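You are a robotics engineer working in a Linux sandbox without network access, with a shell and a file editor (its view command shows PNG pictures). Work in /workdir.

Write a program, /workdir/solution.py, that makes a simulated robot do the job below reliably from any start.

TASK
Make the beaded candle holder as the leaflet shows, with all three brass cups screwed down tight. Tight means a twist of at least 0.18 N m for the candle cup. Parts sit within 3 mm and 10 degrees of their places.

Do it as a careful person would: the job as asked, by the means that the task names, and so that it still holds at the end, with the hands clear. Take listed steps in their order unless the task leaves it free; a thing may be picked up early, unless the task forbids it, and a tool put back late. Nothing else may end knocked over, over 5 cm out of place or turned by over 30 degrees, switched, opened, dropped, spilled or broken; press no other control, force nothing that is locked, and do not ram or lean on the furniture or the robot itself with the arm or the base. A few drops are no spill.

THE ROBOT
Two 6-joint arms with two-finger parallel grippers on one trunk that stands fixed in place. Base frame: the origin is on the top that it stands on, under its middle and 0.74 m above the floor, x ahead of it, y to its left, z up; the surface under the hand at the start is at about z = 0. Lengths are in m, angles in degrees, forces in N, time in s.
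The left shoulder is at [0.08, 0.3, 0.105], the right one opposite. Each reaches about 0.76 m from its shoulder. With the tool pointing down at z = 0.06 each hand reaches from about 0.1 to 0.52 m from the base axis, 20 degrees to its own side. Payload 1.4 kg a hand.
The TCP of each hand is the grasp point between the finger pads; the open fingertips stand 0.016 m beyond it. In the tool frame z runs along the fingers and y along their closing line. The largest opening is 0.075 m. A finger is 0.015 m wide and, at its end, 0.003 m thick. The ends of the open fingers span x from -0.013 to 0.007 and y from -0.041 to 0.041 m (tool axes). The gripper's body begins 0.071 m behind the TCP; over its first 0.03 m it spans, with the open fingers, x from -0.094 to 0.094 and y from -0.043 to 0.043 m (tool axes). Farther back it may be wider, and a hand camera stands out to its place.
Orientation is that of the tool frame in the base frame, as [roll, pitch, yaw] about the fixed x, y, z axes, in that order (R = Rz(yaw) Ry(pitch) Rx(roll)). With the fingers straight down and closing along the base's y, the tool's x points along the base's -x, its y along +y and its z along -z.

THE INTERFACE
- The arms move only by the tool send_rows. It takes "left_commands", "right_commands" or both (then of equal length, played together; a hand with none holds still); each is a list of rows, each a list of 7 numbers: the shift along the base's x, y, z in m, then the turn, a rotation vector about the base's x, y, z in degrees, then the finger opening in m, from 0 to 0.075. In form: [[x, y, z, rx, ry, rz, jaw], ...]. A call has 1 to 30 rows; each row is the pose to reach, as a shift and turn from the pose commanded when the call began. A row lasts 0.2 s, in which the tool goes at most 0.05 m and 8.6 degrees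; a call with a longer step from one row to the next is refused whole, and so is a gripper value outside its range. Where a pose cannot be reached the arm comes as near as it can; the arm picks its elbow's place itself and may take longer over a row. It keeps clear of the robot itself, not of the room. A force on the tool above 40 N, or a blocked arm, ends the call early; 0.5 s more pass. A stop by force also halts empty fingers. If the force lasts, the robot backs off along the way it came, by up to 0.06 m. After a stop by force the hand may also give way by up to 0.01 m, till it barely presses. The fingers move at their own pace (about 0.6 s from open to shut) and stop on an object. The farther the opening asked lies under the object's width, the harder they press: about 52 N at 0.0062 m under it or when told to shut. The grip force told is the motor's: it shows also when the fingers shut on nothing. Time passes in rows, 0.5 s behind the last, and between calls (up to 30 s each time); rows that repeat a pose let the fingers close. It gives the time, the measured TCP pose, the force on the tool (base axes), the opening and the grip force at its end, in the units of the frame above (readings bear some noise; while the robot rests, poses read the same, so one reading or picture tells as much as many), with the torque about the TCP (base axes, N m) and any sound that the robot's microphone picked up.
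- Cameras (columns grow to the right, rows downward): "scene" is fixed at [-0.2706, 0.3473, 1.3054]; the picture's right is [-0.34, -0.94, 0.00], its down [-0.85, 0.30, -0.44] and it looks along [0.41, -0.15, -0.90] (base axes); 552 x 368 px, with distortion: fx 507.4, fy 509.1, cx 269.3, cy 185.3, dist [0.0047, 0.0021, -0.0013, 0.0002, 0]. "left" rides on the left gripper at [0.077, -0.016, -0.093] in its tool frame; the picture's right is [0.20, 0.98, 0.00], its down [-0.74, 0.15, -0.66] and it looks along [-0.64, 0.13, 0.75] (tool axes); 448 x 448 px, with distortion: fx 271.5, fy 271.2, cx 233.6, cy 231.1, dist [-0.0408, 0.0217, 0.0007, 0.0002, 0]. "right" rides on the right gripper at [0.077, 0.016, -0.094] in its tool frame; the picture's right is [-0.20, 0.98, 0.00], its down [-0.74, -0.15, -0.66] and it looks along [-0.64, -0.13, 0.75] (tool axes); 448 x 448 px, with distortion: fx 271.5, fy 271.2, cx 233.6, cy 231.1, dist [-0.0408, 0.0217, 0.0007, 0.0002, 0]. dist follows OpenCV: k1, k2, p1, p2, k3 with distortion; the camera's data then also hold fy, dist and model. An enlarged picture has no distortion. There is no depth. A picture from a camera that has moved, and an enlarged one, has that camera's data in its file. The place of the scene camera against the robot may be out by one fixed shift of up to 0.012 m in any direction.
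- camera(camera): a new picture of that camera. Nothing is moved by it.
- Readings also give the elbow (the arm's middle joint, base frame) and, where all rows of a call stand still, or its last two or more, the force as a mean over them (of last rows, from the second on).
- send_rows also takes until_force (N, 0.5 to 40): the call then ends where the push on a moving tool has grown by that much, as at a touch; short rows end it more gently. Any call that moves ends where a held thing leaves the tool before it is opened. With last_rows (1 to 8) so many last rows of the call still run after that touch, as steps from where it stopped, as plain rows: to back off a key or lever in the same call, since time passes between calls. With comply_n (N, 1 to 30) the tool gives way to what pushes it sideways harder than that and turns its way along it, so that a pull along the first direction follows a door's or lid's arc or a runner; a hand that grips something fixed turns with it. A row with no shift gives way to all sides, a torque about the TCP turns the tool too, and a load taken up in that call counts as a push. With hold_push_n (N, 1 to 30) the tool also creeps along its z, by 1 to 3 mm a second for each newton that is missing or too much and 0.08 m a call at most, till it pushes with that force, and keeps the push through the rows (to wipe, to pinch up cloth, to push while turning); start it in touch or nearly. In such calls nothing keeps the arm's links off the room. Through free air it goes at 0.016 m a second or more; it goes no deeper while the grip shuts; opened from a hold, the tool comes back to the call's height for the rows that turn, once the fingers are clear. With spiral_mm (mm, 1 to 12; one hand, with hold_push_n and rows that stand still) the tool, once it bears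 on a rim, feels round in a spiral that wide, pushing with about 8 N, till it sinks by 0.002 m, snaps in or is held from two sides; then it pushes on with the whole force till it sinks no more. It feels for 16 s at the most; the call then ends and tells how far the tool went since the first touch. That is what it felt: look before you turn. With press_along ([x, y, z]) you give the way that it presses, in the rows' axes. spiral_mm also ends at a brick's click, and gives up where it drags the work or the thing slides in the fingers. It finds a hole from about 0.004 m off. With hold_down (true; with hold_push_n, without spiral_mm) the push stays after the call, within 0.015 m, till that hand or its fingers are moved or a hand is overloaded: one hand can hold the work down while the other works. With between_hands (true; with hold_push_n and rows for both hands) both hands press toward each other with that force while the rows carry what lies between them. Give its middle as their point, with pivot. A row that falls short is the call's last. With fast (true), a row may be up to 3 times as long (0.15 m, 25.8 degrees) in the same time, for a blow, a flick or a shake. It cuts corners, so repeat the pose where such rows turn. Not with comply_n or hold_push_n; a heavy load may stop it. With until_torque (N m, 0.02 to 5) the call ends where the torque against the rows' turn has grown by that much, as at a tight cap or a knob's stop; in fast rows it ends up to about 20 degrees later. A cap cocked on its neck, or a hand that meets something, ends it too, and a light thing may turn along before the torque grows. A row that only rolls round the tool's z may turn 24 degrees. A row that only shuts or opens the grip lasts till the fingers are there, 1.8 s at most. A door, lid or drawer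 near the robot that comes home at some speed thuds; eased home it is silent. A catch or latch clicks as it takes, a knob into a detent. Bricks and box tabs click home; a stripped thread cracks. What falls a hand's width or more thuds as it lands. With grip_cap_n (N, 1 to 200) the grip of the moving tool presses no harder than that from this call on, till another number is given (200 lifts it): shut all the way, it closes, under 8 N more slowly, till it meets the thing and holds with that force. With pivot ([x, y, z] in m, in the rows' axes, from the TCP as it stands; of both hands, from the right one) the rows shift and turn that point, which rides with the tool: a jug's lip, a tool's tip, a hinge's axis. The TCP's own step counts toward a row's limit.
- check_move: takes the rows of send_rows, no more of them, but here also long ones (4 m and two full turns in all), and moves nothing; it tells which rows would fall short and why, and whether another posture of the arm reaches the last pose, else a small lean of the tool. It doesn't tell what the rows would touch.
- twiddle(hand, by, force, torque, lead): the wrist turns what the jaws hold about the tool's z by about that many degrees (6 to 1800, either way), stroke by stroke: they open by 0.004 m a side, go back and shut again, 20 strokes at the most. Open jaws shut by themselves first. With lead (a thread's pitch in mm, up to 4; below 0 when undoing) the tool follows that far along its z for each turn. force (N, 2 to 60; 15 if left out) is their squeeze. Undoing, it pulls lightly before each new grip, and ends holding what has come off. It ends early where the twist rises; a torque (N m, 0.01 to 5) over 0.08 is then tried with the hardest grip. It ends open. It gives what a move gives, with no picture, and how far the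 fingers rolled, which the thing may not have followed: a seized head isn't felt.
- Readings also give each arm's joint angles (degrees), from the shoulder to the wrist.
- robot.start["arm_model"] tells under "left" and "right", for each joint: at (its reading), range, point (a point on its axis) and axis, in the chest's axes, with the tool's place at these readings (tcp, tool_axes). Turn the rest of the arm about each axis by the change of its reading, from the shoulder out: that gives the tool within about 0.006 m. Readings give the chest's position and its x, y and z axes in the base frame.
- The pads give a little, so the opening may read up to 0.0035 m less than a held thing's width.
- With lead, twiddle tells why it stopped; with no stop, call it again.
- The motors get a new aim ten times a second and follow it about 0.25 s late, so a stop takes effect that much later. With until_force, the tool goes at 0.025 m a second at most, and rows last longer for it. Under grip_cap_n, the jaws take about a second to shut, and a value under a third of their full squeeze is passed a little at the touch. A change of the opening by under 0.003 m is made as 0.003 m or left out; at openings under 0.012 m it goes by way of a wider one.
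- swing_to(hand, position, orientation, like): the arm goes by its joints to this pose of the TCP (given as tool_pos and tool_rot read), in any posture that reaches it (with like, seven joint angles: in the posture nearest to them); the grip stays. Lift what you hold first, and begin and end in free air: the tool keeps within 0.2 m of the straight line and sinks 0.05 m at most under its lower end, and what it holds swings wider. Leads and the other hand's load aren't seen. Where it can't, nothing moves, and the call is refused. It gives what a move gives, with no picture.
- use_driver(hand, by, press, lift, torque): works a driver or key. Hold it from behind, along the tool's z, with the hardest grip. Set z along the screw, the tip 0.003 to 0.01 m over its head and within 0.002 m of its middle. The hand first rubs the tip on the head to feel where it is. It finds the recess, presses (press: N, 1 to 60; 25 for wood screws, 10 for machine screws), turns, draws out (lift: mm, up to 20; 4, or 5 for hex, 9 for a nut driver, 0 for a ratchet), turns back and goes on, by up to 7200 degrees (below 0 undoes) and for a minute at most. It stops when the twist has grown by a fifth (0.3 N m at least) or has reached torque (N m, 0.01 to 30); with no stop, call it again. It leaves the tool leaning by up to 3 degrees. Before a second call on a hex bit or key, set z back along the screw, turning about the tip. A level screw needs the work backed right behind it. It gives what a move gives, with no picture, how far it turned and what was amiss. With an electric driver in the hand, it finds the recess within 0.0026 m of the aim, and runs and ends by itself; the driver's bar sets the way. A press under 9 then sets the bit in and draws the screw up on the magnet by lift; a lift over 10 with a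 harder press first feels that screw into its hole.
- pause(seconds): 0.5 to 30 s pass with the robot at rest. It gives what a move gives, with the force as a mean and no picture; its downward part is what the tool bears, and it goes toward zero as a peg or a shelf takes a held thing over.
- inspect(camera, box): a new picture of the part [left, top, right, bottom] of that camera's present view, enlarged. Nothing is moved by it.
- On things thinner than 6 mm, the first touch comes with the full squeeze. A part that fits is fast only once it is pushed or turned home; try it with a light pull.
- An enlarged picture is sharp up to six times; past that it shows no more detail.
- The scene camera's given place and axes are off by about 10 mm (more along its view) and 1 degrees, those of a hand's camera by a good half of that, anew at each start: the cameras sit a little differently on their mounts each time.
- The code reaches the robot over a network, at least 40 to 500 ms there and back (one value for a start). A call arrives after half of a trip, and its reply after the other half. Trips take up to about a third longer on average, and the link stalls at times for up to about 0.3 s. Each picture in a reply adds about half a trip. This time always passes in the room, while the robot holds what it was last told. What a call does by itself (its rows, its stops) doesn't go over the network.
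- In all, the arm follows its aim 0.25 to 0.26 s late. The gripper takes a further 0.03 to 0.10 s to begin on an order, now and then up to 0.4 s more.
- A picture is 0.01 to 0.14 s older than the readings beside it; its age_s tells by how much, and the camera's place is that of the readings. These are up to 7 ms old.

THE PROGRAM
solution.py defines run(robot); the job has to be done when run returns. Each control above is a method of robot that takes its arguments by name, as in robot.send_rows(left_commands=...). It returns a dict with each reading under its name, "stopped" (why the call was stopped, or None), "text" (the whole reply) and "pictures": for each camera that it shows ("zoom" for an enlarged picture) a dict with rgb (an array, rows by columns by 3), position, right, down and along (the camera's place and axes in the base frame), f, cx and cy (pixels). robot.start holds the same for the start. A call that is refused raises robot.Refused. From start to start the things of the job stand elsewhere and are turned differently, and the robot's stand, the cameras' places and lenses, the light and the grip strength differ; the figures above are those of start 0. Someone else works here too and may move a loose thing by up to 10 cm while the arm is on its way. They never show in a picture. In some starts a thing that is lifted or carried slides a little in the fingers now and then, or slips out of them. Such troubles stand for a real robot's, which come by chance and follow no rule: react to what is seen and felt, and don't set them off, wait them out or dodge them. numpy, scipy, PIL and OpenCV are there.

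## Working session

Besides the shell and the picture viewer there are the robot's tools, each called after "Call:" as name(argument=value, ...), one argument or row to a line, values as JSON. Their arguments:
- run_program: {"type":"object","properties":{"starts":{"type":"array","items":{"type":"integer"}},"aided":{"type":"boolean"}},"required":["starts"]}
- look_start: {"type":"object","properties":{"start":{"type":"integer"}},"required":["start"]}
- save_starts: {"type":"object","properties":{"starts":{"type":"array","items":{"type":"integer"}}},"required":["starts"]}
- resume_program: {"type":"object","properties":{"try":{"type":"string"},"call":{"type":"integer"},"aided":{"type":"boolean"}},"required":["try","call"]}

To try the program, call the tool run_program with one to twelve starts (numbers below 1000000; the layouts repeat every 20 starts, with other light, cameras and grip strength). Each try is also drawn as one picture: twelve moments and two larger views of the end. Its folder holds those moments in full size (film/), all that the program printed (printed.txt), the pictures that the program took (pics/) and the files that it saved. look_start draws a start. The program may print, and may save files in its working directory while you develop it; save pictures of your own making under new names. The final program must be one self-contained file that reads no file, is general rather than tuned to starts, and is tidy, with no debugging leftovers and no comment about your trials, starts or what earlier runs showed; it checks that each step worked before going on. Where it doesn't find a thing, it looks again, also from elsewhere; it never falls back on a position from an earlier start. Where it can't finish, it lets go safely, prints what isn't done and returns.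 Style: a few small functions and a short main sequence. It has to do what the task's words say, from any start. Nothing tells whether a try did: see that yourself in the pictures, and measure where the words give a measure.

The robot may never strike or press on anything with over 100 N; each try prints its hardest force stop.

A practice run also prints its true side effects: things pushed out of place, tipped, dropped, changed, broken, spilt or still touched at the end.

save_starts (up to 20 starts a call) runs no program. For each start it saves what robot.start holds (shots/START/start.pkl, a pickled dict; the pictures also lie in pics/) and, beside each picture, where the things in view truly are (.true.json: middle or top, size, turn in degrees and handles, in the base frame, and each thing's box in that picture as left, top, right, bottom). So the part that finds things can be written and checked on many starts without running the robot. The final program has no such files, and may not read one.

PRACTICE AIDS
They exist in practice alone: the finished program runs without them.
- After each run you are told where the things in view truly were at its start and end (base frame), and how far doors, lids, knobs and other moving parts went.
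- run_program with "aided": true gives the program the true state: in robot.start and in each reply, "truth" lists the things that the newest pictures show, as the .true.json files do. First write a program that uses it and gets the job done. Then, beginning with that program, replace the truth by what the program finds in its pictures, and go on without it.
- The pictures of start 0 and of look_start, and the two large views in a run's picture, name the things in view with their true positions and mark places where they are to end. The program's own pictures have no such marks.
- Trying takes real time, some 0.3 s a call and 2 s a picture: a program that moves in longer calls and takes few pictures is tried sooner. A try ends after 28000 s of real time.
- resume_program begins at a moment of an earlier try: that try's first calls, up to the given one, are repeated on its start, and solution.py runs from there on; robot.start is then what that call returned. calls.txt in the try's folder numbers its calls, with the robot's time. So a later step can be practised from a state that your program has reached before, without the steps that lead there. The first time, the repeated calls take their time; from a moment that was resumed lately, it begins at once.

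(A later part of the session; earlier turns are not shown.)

```bash
cd /workdir && python dev/sum.py 030 && python dev/t27.py 030 | grep -v "^start\|^_start" | head -40; python dev/t31.py 030 | tail -32
```

```text
030_start8 cal 25 6 3777 0.32 
  68 lar0: L25 a-1,0/0 h0.9 | lar1: <<101 the large bead is not where it was>> L35 a-2,0/1 h0.2 | lar2: R40 <<200 something is in the way of the fingers>> R39 <<268 something is in the way of the fingers>> R40 <<337 something is in the way of the fingers>> R39 <<404 something is in the way of the fingers>> R40 a0,0/1 h0.4 | sma0: L25 a-1,-1/0 h0.1 | dis1: L25 a-1,1/1 h-0.8 | rou2: R30 a-1,-1/0 h-0.4 | rou1: L25 a-1,0/0 h0.0 | dis2: L25 a-2,2/1 h0.3 | fac2: L25 a-1,1/1 h-1.9 | sma2: R24 a-2,-2/1 h0.5 
  719 cup0: L24 a-1,0/2 f1±4 stop@1449 t[16 31 22 24 20 12 20 27 38 43] h0.4 
  834 cup1: L35 a-1,1/1 f4±6 stop@1453 t[20 25 21 30 27 25 37 47] h0.3 
  965 cup2: L0 stand L38 a1,-0/2 a-0,3/0 f2±4 stop@1448 t[10 14 15 18 23 23 27 32 30 45] h0.7 
  END 1136 calls 2382.80 s
030_start10 cal 25 6 3749 0.30 
  68 lar0: L35 a1,-1/1 h1.1 | lar1: R35 a0,0/1 h-0.2 | lar2: R36 a-1,-0/1 h-0.4 | sma0: L35 stand L24 a-1,0/180 h0.5 | dis1: L25 a-1,1/0 h-0.8 | rou2: R24 a-1,-1/0 h0.6 | rou1: L19 a-1,1/1 h-0.0 | dis2: L25 a-1,2/0 h-1.2 | fac2: L24 a-1,1/1 h-1.6 | sma2: R24 a-2,-0/0 h-0.4 
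  393 cup0: L25 a0,0/2 f3±3 stop@1442 t[18 32 21 28 30 24 18 11 13 27 34 41] h0.4 
  507 cup1: L25 a-1,1/2 f3±2 stop@1451 t[19 20 18 28 44 36] h-1.0 
  617 cup2: L29 <<629 the candle cup is not in the fingers>> L29 a0,2/2 f4±2 stop@1449 t[13 18 31 19 36 43] h0.4 
  END 819 calls 1607.00 s
030_start11 cal 25 6 3412 0.29 
  68 lar0: L25 a-1,0/0 h0.8 | lar1: L25 a-1,0/0 h-0.3 | lar2: R44 stand R25 a-1,-1/179 h-0.6 | sma0: L25 a-2,0/0 h0.6 | dis1: L20 a-1,1/0 h-0.6 | rou2: R25 a-1,-1/1 h0.1 | rou1: L25 a-1,0/0 h0.3 | dis2: R24 a-1,-1/0 h-0.9 | fac2: L19 a-2,-0/1 h-1.7 | sma2: L34 a-1,-0/2 h-0.4 
  420 cup0: L20 a-2,0/2 f3±2 stop@1451 t[20 19 31 28 36] h0.4 
  533 cup1: L25 a-2,1/2 f1±6 stop@1459 t[17 26 25 30 29 39] h-0.2 
  649 cup2: L39 a-0,-0/1 stop@3 f2±4 t[4 2 6 8 9 5 7 4 2 4 -3 11 4 9 4] stop@1393 t[14 4 8 17 20 18 41 44] h0.7 
  END 802 calls 1578.80 s
030_start12 cal 25 6 3550 0.33 
  68 lar0: L25 a-1,1/0 h-0.3 | lar1: R25 a-1,-1/1 h0.2 | lar2: R25 a0,-2/0 h-0.7 | sma0: L25 a-2,1/0 h0.6 | dis1: R25 a0,0/1 h0.6 | rou2: R24 a0,-0/0 h1.2 | rou1: L25 a-1,1/0 h0.1 | dis2: L25 a0,-0/1 h0.3 | fac2: L24 a0,1/0 h0.0 | sma2: L25 a-2,-0/0 h0.5 
  383 cup0: L25 a-3,1/2 f4±3 stop@1446 t[13 21 19 28 19 15 26 38 32 38] h0.5 
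  498 cup1: L25 a-2,1/2 f3±2 stop@1452 t[20 21 21 20 22 26 51] h-0.2 
  613 cup2: L11 stand L33 a-1,-0/2 f3±4 stop@1439 t[17 15 10 27 24 28 34 33] h0.2 
  END 755 calls 1457.40 s
030_start15 cal 25 6 3766 0.32 
  68 lar0: L25 a-1,0/0 h0.6 | lar1: R24 a-1,-2/0 h0.2 | lar2: R1 stand R24 a0,-0/1 h-0.8 | sma0: L24 a-2,0/1 h0.6 | dis1: L25 a-1,1/1 h0.1 | rou2: L25 a1,-0/0 h3.9 | rou1: L25 a-1,0/0 h0.7 | dis2: R25 a-2,-1/1 h-0.7 | fac2: L20 a-1,1/1 h-0.4 | sma2: R24 a-2,-1/0 h0.6 
  397 cup0: L34 a-1,0/2 f2±6 stop@1458 t[19 10 22 30 31 37] h-0.0 
  527 cup1: R28 <<540 the candle cup is not in the fingers>> R29 a0,-1/2 f1±3 stop@1440 t[10 14 9 5 18 19 21 28 25 36] h0.1 
  730 cup2: L31 stand L38 a0,-0/1 f3±2 stop@1477 t[12 15 23 20 20 35 33 38] h1.3 
  END 892 calls 1830.40 s
030_start16 cal 25 6 3717 0.29 
  68 lar0: L25 a0,0/180 h0.6 | lar1: L25 a-1,1/0 h-0.4 | lar2: <<132 the large bead is not where it was>> L40 a2,-1/1 a-1,1/16 h-0.2 | sma0: L25 a-2,0/0 h0.3 | dis1: L30 a-2,1/1 h-0.8 | rou2: R25 a0,-1/0 h1.1 | rou1: L25 a-1,0/0 h0.1 | dis2: L30 a-1,1/1 h-0.4 | fac2: L0 {402 left hand out of reach, approached as far as the arm can: row 4 (row 4: the arm would meet the robot's body; short b} stand L25 a-1,1/1 h-0.5 | sma2: R24 a0,-1/1 h-0.0 
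  470 cup0: L25 a-1,0/2 f2±4 stop@1447 t[11 21 38 40] h-0.2 
  576 cup1: L26 a-3,1/2 f6±2 stop@1452 t[11 21 31 26 28 34 44] h0.0 
  684 cup2: L30 a-1,1/2 f5±2 stop@1448 t[20 22 18 23 28 30 26 32 32 34 19 22 42 43] h0.5 
  END 816 calls 1765.10 s
030_start17 cal 25 6 3743 0.27 
  68 lar0: L25 a0,0/0 h0.6 | lar1: R29 a0,-2/0 h-0.2 | lar2: <<134 the large bead is not where it was>> R25 a-1,-1/0 h-0.0 | sma0: L25 a-2,0/0 h-0.5 | dis1: L25 a-2,1/0 h-1.6 | rou2: R24 a-1,-1/0 h0.2 | rou1: L4 stand L25 a-1,0/180 h-0.6 | dis2: R25 a-2,-2/1 h-1.0 | fac2: L24 a-1,1/0 h-1.5 | sma2: L24 a-1,1/0 h-0.4 
  458 cup0: L25 a-1,0/2 f2±4 stop@1437 t[3 15 23 22 28 33 31] h-0.2 
  568 cup1: L25 a-2,0/2 f3±2 stop@1444 t[15 18 8 16 34 29 28 31 39] h-0.8 
  678 cup2: L33 a0,1/1 f3±3 stop@1438 t[12 18 20 19 31 17 19 22 29 39 43] h0.1 
  END 809 calls 1597.10 s
030_start18 cal 25 6 3548 0.25 
  68 lar0: L25 a0,1/0 h1.3 | lar1: R30 a1,2/0 h0.0 | lar2: R25 a-1,-0/0 h-0.9 | sma0: L14 a-1,0/1 h-0.2 | dis1: L25 a-1,1/0 h-1.0 | rou2: R25 a0,-0/0 h-0.6 | rou1: L20 a-1,0/0 h0.3 | dis2: R25 a0,-2/0 h-2.2 | fac2: L24 a-2,-0/1 h-2.8 | sma2: R24 a-1,-0/1 h-0.7 
  388 cup0: L25 a0,0/2 f2±4 stop@1447 t[15 17 21 29 38 37] h0.3 
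  503 cup1: L25 a-2,1/2 f3±4 stop@1463 t[26 19 20 12 13 21 31 40 40] h0.2 
  613 cup2: L40 {619 left hand out of reach, approached as far as the arm can: row 4 (row 4: the arm would meet the robot's body; short b} {620 left hand out of reach, approached as far as the arm can: row 1 (row 1: the arm would meet the robot's body; short b} {621 left hand out of reach, approached as far as the arm can: row 1 (row 1: the arm would meet the robot's body; short b} {622 left hand out of reach, approached as far as the arm can: row 2 (row 2: the arm would meet the robot's body; short b} a0,2/1 f2±6 stop@1454 t[9 12 14 23 26 26 28 63] h-0.3 
  END 753 calls 1408.20 s
030_start19 cal 25 6 3512 0.24 
  68 lar0: L25 a-1,0/0 h0.8 | lar1: L25 a0,1/0 h-0.5 | lar2: R30 a-2,0/0 h-1.3 | sma0: L24 a-2,0/0 h0.3 | dis1: L25 a-2,0/0 h-0.8 | rou2: R30 a0,0/0 h-0.7 | rou1: L24 a0,1/0 h0.0 | dis2: L25 a-2,0/1 h-0.1 | fac2: L23 a-1,-1/1 h-0.5 | sma2: <<359 the small bead is not where it was>> L29 a-1,-1/1 h0.3 
  449 cup0: L25 a-2,0/2 f3±4 stop@1443 t[21 22 31 24 26 37 20 33 11 6 38 39 51] h-0.9 
  567 cup1: L25 a-2,0/2 f4±2 stop@1445 t[10 16 13 27 26 27 34 39] h-0.7 
  682 cup2: L33 a-1,1/2 f4±4 stop@1451 t[9 13 18 17 26 31 27 32 60] h0.6 
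  END 808 calls 1685.10 s
030_start20 cal 25 6 3793 0.31 
  68 lar0: L25 a0,1/1 h0.7 | lar1: <<104 the large bead is not where it was>> L25 a0,0/1 h-0.3 | lar2: R35 a-1,-2/0 h-1.0 | sma0: L35 a0,1/1 h0.4 | dis1: L25 a-1,0/0 h-0.8 | rou2: R30 a-3,-1/0 a-1,-2/0 h0.8 | rou1: L25 a-1,1/1 h0.0 | dis2: L20 a-1,0/0 h0.2 | fac2: L25 a-2,0/1 h-0.1 | sma2: L11 stand L24 a-2,0/0 h0.0 
  490 cup0: L25 a-1,1/2 f3±4 stop@1436 t[6 20 33 25 35 39] h-0.5 
  597 cup1: L25 a-2,2/2 f1±2 stop@1437 t[7 5 15 30 24 23 25 32 40] h-0.8 
  712 cup2: L27 stand R40 a0,0/1 a-2,0/1 f4±4 stop@1434 t[7 16 13 10 -6 14 14 17 28 29 30 39] h-0.2 
  END 895 calls 1622.20 s
030_start21 cal 25 6 3308 0.26 
  68 lar0: L25 a-1,-1/1 h0.5 | lar1: R30 <<108 something is in the way of the fingers>> L35 a-1,1/0 h-0.0 | lar2: R30 a0,-0/0 h-0.7 | sma0: L25 a-2,0/0 h0.0 | dis1: L25 a-2,0/0 h-0.6 | rou2: L30 a2,-0/179 h0.9 | rou1: L11 stand L24 a-2,1/0 h0.4 | dis2: R25 a-1,-0/1 h-0.1 | fac2: L24 a-1,-0/1 h-2.5 | sma2: R24 a-1,-0/1 h0.7 
  484 cup0: L26 a-1,0/3 f3±2 stop@1510 t[18 20 26 25 30 28 33 61] h-0.7 
  601 cup1: L25 a-2,0/2 f3±4 stop@1462 t[17 22 21 13 20 15 34 33 41] h0.2 
  712 cup2: R38 a1,1/1 f3±4 stop@1451 t[16 13 16 24 17 40 33 51] h0.7 
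  END 852 calls 1751.50 s
030_start26 cal 25 6 3634 0.37 
  68 lar0: L25 a-1,1/0 h0.6 | lar1: L25 a-2,0/0 h-0.5 | lar2: R35 a0,0/0 h-0.8 | sma0: L25 a-2,0/1 h-0.4 | dis1: L26 a-2,0/0 h-1.3 | rou2: L25 a0,0/0 h1.3 | rou1: L25 a-2,0/0 h-0.6 | dis2: <<295 the disc bead is not where it was>> L25 a-1,1/1 h-0.8 | fac2: L25 a-1,1/1 h-1.4 | sma2: L40 a-2,1/2 h-0.6 
  445 cup0: L26 a-2,0/2 f4±4 stop@1452 t[13 12 27 38 34] h-1.0 
  548 cup1: L26 a-2,2/1 a-4,0/2 a0,-1/2 f3±5 stop@1451 t[13 15 18 22 51] h-0.0 
  686 cup2: L31 a-1,1/2 f1±4 stop@1441 t[19 10 23 16 19 25 28 32 35] h-0.2 
  END 809 calls 1510.40 s
('aligned', 0) 36 [-0.4 -0.3  0.4] [0.7 0.5 0.8] r90 1.4 max 3.0
('aligned', 1) 50 [-0.8  0.   0.5] [0.7 0.5 0.6] r90 1.5 max 2.0
('aligned', 2) 76 [-0.2  0.1  0.4] [1.  0.7 0.9] r90 1.7 max 3.1
('alignedtrue', 0) 36 [-1.  -0.1  5. ] [0.8 0.6 1.1] r90 2.0 max 3.2
('alignedtrue', 1) 50 [-1.4 -0.1  5. ] [0.9 0.6 1.1] r90 2.2 max 4.0
('alignedtrue', 2) 76 [-1.4  0.1  5. ] [0.9 0.8 1.6] r90 2.2 max 3.2
('both', 0) 36 [-0.5 -0.1  0.4] [0.7 0.5 0.7] r90 1.4 max 2.6
('both', 1) 50 [-0.6 -0.   0.5] [0.7 0.5 0.6] r90 1.5 max 2.1
('both', 2) 76 [-0.1  0.1  0.6] [1.2 0.7 0.9] r90 1.8 max 6.6
('first', 0) 36 [-0.2 -0.2  0.2] [0.7 0.6 0.7] r90 1.4 max 2.4
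('first', 1) 50 [-0.4  0.   0.4] [0.8 0.6 0.6] r90 1.6 max 2.3
('first', 2) 76 [0.2 0.1 0.3] [1.2 0.9 0.7] r90 2.1 max 6.9
('foot', 0) 36 [-2.  -0.1 -1.2] [0.6 0.6 0.6] r90 3.0 max 3.3
('foot', 1) 50 [-1.5  0.  -1.5] [0.9 0.6 0.7] r90 2.6 max 4.7
('foot', 2) 76 [-0.7  0.  -1.7] [1.1 0.8 0.7] r90 2.5 max 3.7
('kind', 'cup') 40 [-0.6  0.   0.5] [0.9 0.7 0.7] r90 1.8 max 2.6
('kind', 'disc') 24 [-0.9 -0.2  0.9] [0.7 0.5 0.5] r90 1.6 max 2.1
('kind', 'faceted') 12 [-0.5 -0.3  0.3] [0.6 0.6 0.6] r90 1.6 max 1.9
('kind', 'large') 37 [-0.1  0.2  0.3] [1.2 0.5 1. ] r90 1.1 max 6.6
('kind', 'round') 25 [-0.1  0.   0.4] [0.8 0.4 0.7] r90 1.4 max 1.7
('kind', 'small') 24 [-0.6 -0.1  0.5] [0.6 0.6 0.5] r90 1.8 max 2.0
('last', 0) 36 [-0.5 -0.1  0.4] [0.7 0.5 0.7] r90 1.4 max 2.6
('last', 1) 50 [-0.6 -0.   0.5] [0.7 0.5 0.6] r90 1.5 max 2.1
('last', 2) 76 [-0.1  0.1  0.6] [1.2 0.7 0.9] r90 1.8 max 6.6

rod01 first [-0.35 -0.09  0.39] [0.74 0.62 0.65] -2.2 1.3
rod01 last [-0.53 -0.03  0.42] [0.67 0.47 0.62] -2.3 1.1
rod01 both [-0.53 -0.03  0.42] [0.67 0.47 0.62] -2.3 1.1
rod01 avg [-0.44 -0.06  0.4 ] [0.69 0.53 0.62] -2.2 1.1
rod01 avg3 [-0.87 -0.06 -0.15] [0.66 0.5  0.6 ] -2.5 0.7
    cup 26 -2.3±0.7 -0.6±0.8 -0.8±0.7 -0.8±0.7
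    disc 12 -1.9±0.6 -0.8±0.8 -0.9±0.7 -0.9±0.7
    large 24 -1.1±0.8 0.2±0.5 -0.0±0.5 -0.0±0.5
    round 12 -1.1±0.6 -0.0±0.4 -0.3±0.3 -0.3±0.3
    small 12 -2.2±0.6 -0.6±0.5 -0.7±0.5 -0.7±0.5
rod2 first [0.24 0.17 0.28] [1.25 0.86 0.72] -1.9 6.8
rod2 last [0.   0.09 0.51] [1.2  0.67 0.86] -1.9 6.6
rod2 both [0.   0.09 0.51] [1.2  0.67 0.86] -1.9 6.6
rod2 avg [0.12 0.13 0.39] [1.2  0.75 0.77] -1.8 6.7
rod2 avg3 [-0.13  0.1  -0.29] [1.02 0.69 0.64] -1.6 5.3
19 191 small 0 left est [-1.5 -0.3  3.8] true [-2.  -0.1  4.5] -> [-0.4 -0.2 -8.1] [-1.  -0.1 -7.5] p2
19 470 cup 0 left est [-0.6  0.5  4.6] true [-2.  -0.1  6. ] -> [ 2.   0.  -6.2] [ 0.  0. -5.] p2
16 260 small 0 left est [-1.6  0.1  3.1] true [-2.  -0.2  3.5] -> [ 0.3  0.4 -7.5] [-1.  -0.1 -6.5] p2
26 190 small 0 left est [-0.3 -0.1  4.4] true [-2.   0.2  4.5] -> [ 0.4  0.2 -8.6] [-0.9  1.1 -8.5] p1
26 467 cup 0 left est [-1.1 -0.1  5. ] true [-2.   0.2  6. ] -> [ 2.  -0.1 -6.1] [ 0.  0. -5.] p2
21 259 small 0 left est [-1.1  0.2  3.8] true [-1.9 -0.5  4.5] -> [-0.1  0.9 -7.1] [-1.2  0.7 -6.5] p3
17 246 small 0 left est [-1.1 -0.6  4.4] true [-1.9 -0.5  5.5] -> [ 0.7  0.6 -7.5] [-1.2  0.7 -6.5] p2
26 121 large 1 left est [-0.5 -0.9  4.2] true [-1.9 -0.5  4.5] -> [-0.  -0.2 -8.7] [-1.  -0.2 -8.5] p1
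26 222 disc 1 left est [-0.2 -1.   4. ] true [-1.9 -0.5  5. ] -> [ 0.9 -0.7 -9.2] [-1.  -0.2 -8. ] p1
26 283 round 1 left est [-0.5 -0.3  3.5] true [-1.9 -0.5  5. ] -> [ 0.3 -0.2 -8.8] [-1.  -0.2 -8. ] p1
11 210 small 0 left est [-0.9 -0.5  6. ] true [-1.9 -0.5  6.5] -> [-2.1 -0.4 -1.6] [-2.9 -0.8 -0.5] p8 -> [  0.2  -0.4 -19.2] [ -1.   -0.3 -18.5] p-1
11 444 cup 0 left est [-0.8 -0.2  4.7] true [-1.9 -0.5  6. ] -> [ 1.4  0.8 -5.9] [ 0.  0. -5.] p2
19 223 disc 1 left est [-0.7 -0.3  5.3] true [-1.9 -0.7  5. ] -> [ 0.8 -0.2 -7.3] [ 0.  0. -7.] p3
19 587 cup 1 left est [-0.5  0.   3.5] true [-1.9 -0.7  4. ] -> [ 2.   0.1 -6. ] [ 0.  0. -5.] p2
8 183 large 1 left est [-1.2 -0.3  3.9] true [-1.8 -0.9  4.5] -> [-0.6 -0.2 -8.8] [-0.9 -0.4 -9.5] p1
15 193 small 0 left est [-0.4  0.   6.1] true [-1.8 -0.9  6.5] -> [ 0.3  0.1 -9.6] [-1.3  0.4 -9.5] p0
21 290 disc 1 left est [-0.4 -0.2  4.1] true [-1.8 -1.   5. ] -> [ 0.1  0.3 -6.6] [-0.9 -0.5 -6. ] p3
21 619 cup 1 left est [-1.  -0.3  4.8] true [-1.8 -1.   6. ] -> [ 1.  -0.  -6.3] [-0.9 -0.5 -5. ] p2
17 590 cup 1 left est [-1.4  0.4  2.8] true [-1.8 -1.   4. ] -> [ 0.3  0.5 -4.6] [ 0.  0. -4.] p3
18 310 disc 2 right est [-1.6 -1.3  4.2] true [-1.5 -1.3  5. ] -> [-0.  -0.6 -5.5] [-0.7 -0.7 -4. ] p4 -> [-0.1 -0.1 -9.5] [-0.7 -0.7 -8. ] p5
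16 228 large 2 left est [-2.4 -0.2  4.4] true [-1.4  0.1  2.5] -> [ 2.1 -0.  -6.3] [ 3.6  0.4 -7.5] p4 -> [ 1.9  1.  -8.7] [ 3.6  0.4 -9.5] p5
18 635 cup 2 left est [-1.2  0.3  3.1] true [-1.3  1.5  3. ] -> [ 0.8 -0.4 -2.3] [ 0.  0. -2.] p6 -> [ 0.5 -0.4 -5.4] [-0.7 -0.7 -5. ] p8
10 711 cup 2 left est [-0.9  0.4  3.1] true [-1.3  1.5  3. ] -> [-0.1  0.2 -2.5] [-0.6  0.8 -2. ] p5 -> [ 0.9 -0.1 -5.7] [-0.8 -0.6 -5. ] p8
15 628 cup 1 right est [-0.  -0.1  4.6] true [-0.9 -0.5  5. ] -> [ 0.7  0.  -2.4] [ 0.5 -0.9 -2. ] p6 -> [ 1.6 -0.2 -5.9] [ 0.  0. -5.] p8
12 655 cup 2 left est [-0.6 -1.4  3.7] true [-0.6 -0.8  3. ] -> [ 0.4 -0.9 -1.9] [-0.6 -0.8 -2. ] p6 -> [ 0.1 -1.3 -4.3] [-0.6 -0.8 -4. ] p10
19 439 small 2 left est [ 0.3 -0.1  4.7] true [-0.2 -1.4  5.5] -> [-0.3  0.2 -6.1] [-0.8 -0.6 -5.5] p4 -> [  0.3   0.5 -13.7] [ -0.2  -1.4 -13.5] p0
20 762 cup 2 right est [-0.5  0.   7. ] true [0. 0. 7.] -> [-0.   0.4 -1.6] [ 0.3  1.4 -2. ] p6 -> [-0.3  0.5 -2.5] [-0.5  0.8 -2. ] p12
8 488 large 2 right est [-1.  -0.6  3.1] true [0.  0.  3.5] -> [ 0.1 -1.  -5.9] [ 0.5 -0.8 -4.5] p4 -> [ -0.8  -0.6 -10.5] [-0.3 -1.4 -9.5] p4
21 736 cup 2 right est [-0.5 -0.2  4.2] true [ 1.4 -0.1  4. ] -> [-1.4 -0.  -1.9] [ 0.6 -0.8 -2. ] p6 -> [-1.1  0.4 -5.7] [ 0.  0. -5.] p8
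16 212 large 2 left est [-0.9  0.   3.5] true [ 2.2  0.5 -0.5] -> [ 2.6 -0.8  1.5] [ 5.6 -0.5 -1.5] p11 -> [ 4.  -0.8  0.6] [ 5.6 -0.5 -2.5] p22
18 123 large 1 right est [ 1.  -0.2  6.3] true [2.2 0.3 5.5] -> [  0.2  -0.3 -13.8] [  0.8   0.6 -14.5] p-4
162 144 drift [  0.77700484   0.05683336 -13.4       ] pressed [-1.577  1.025  2.784]
```

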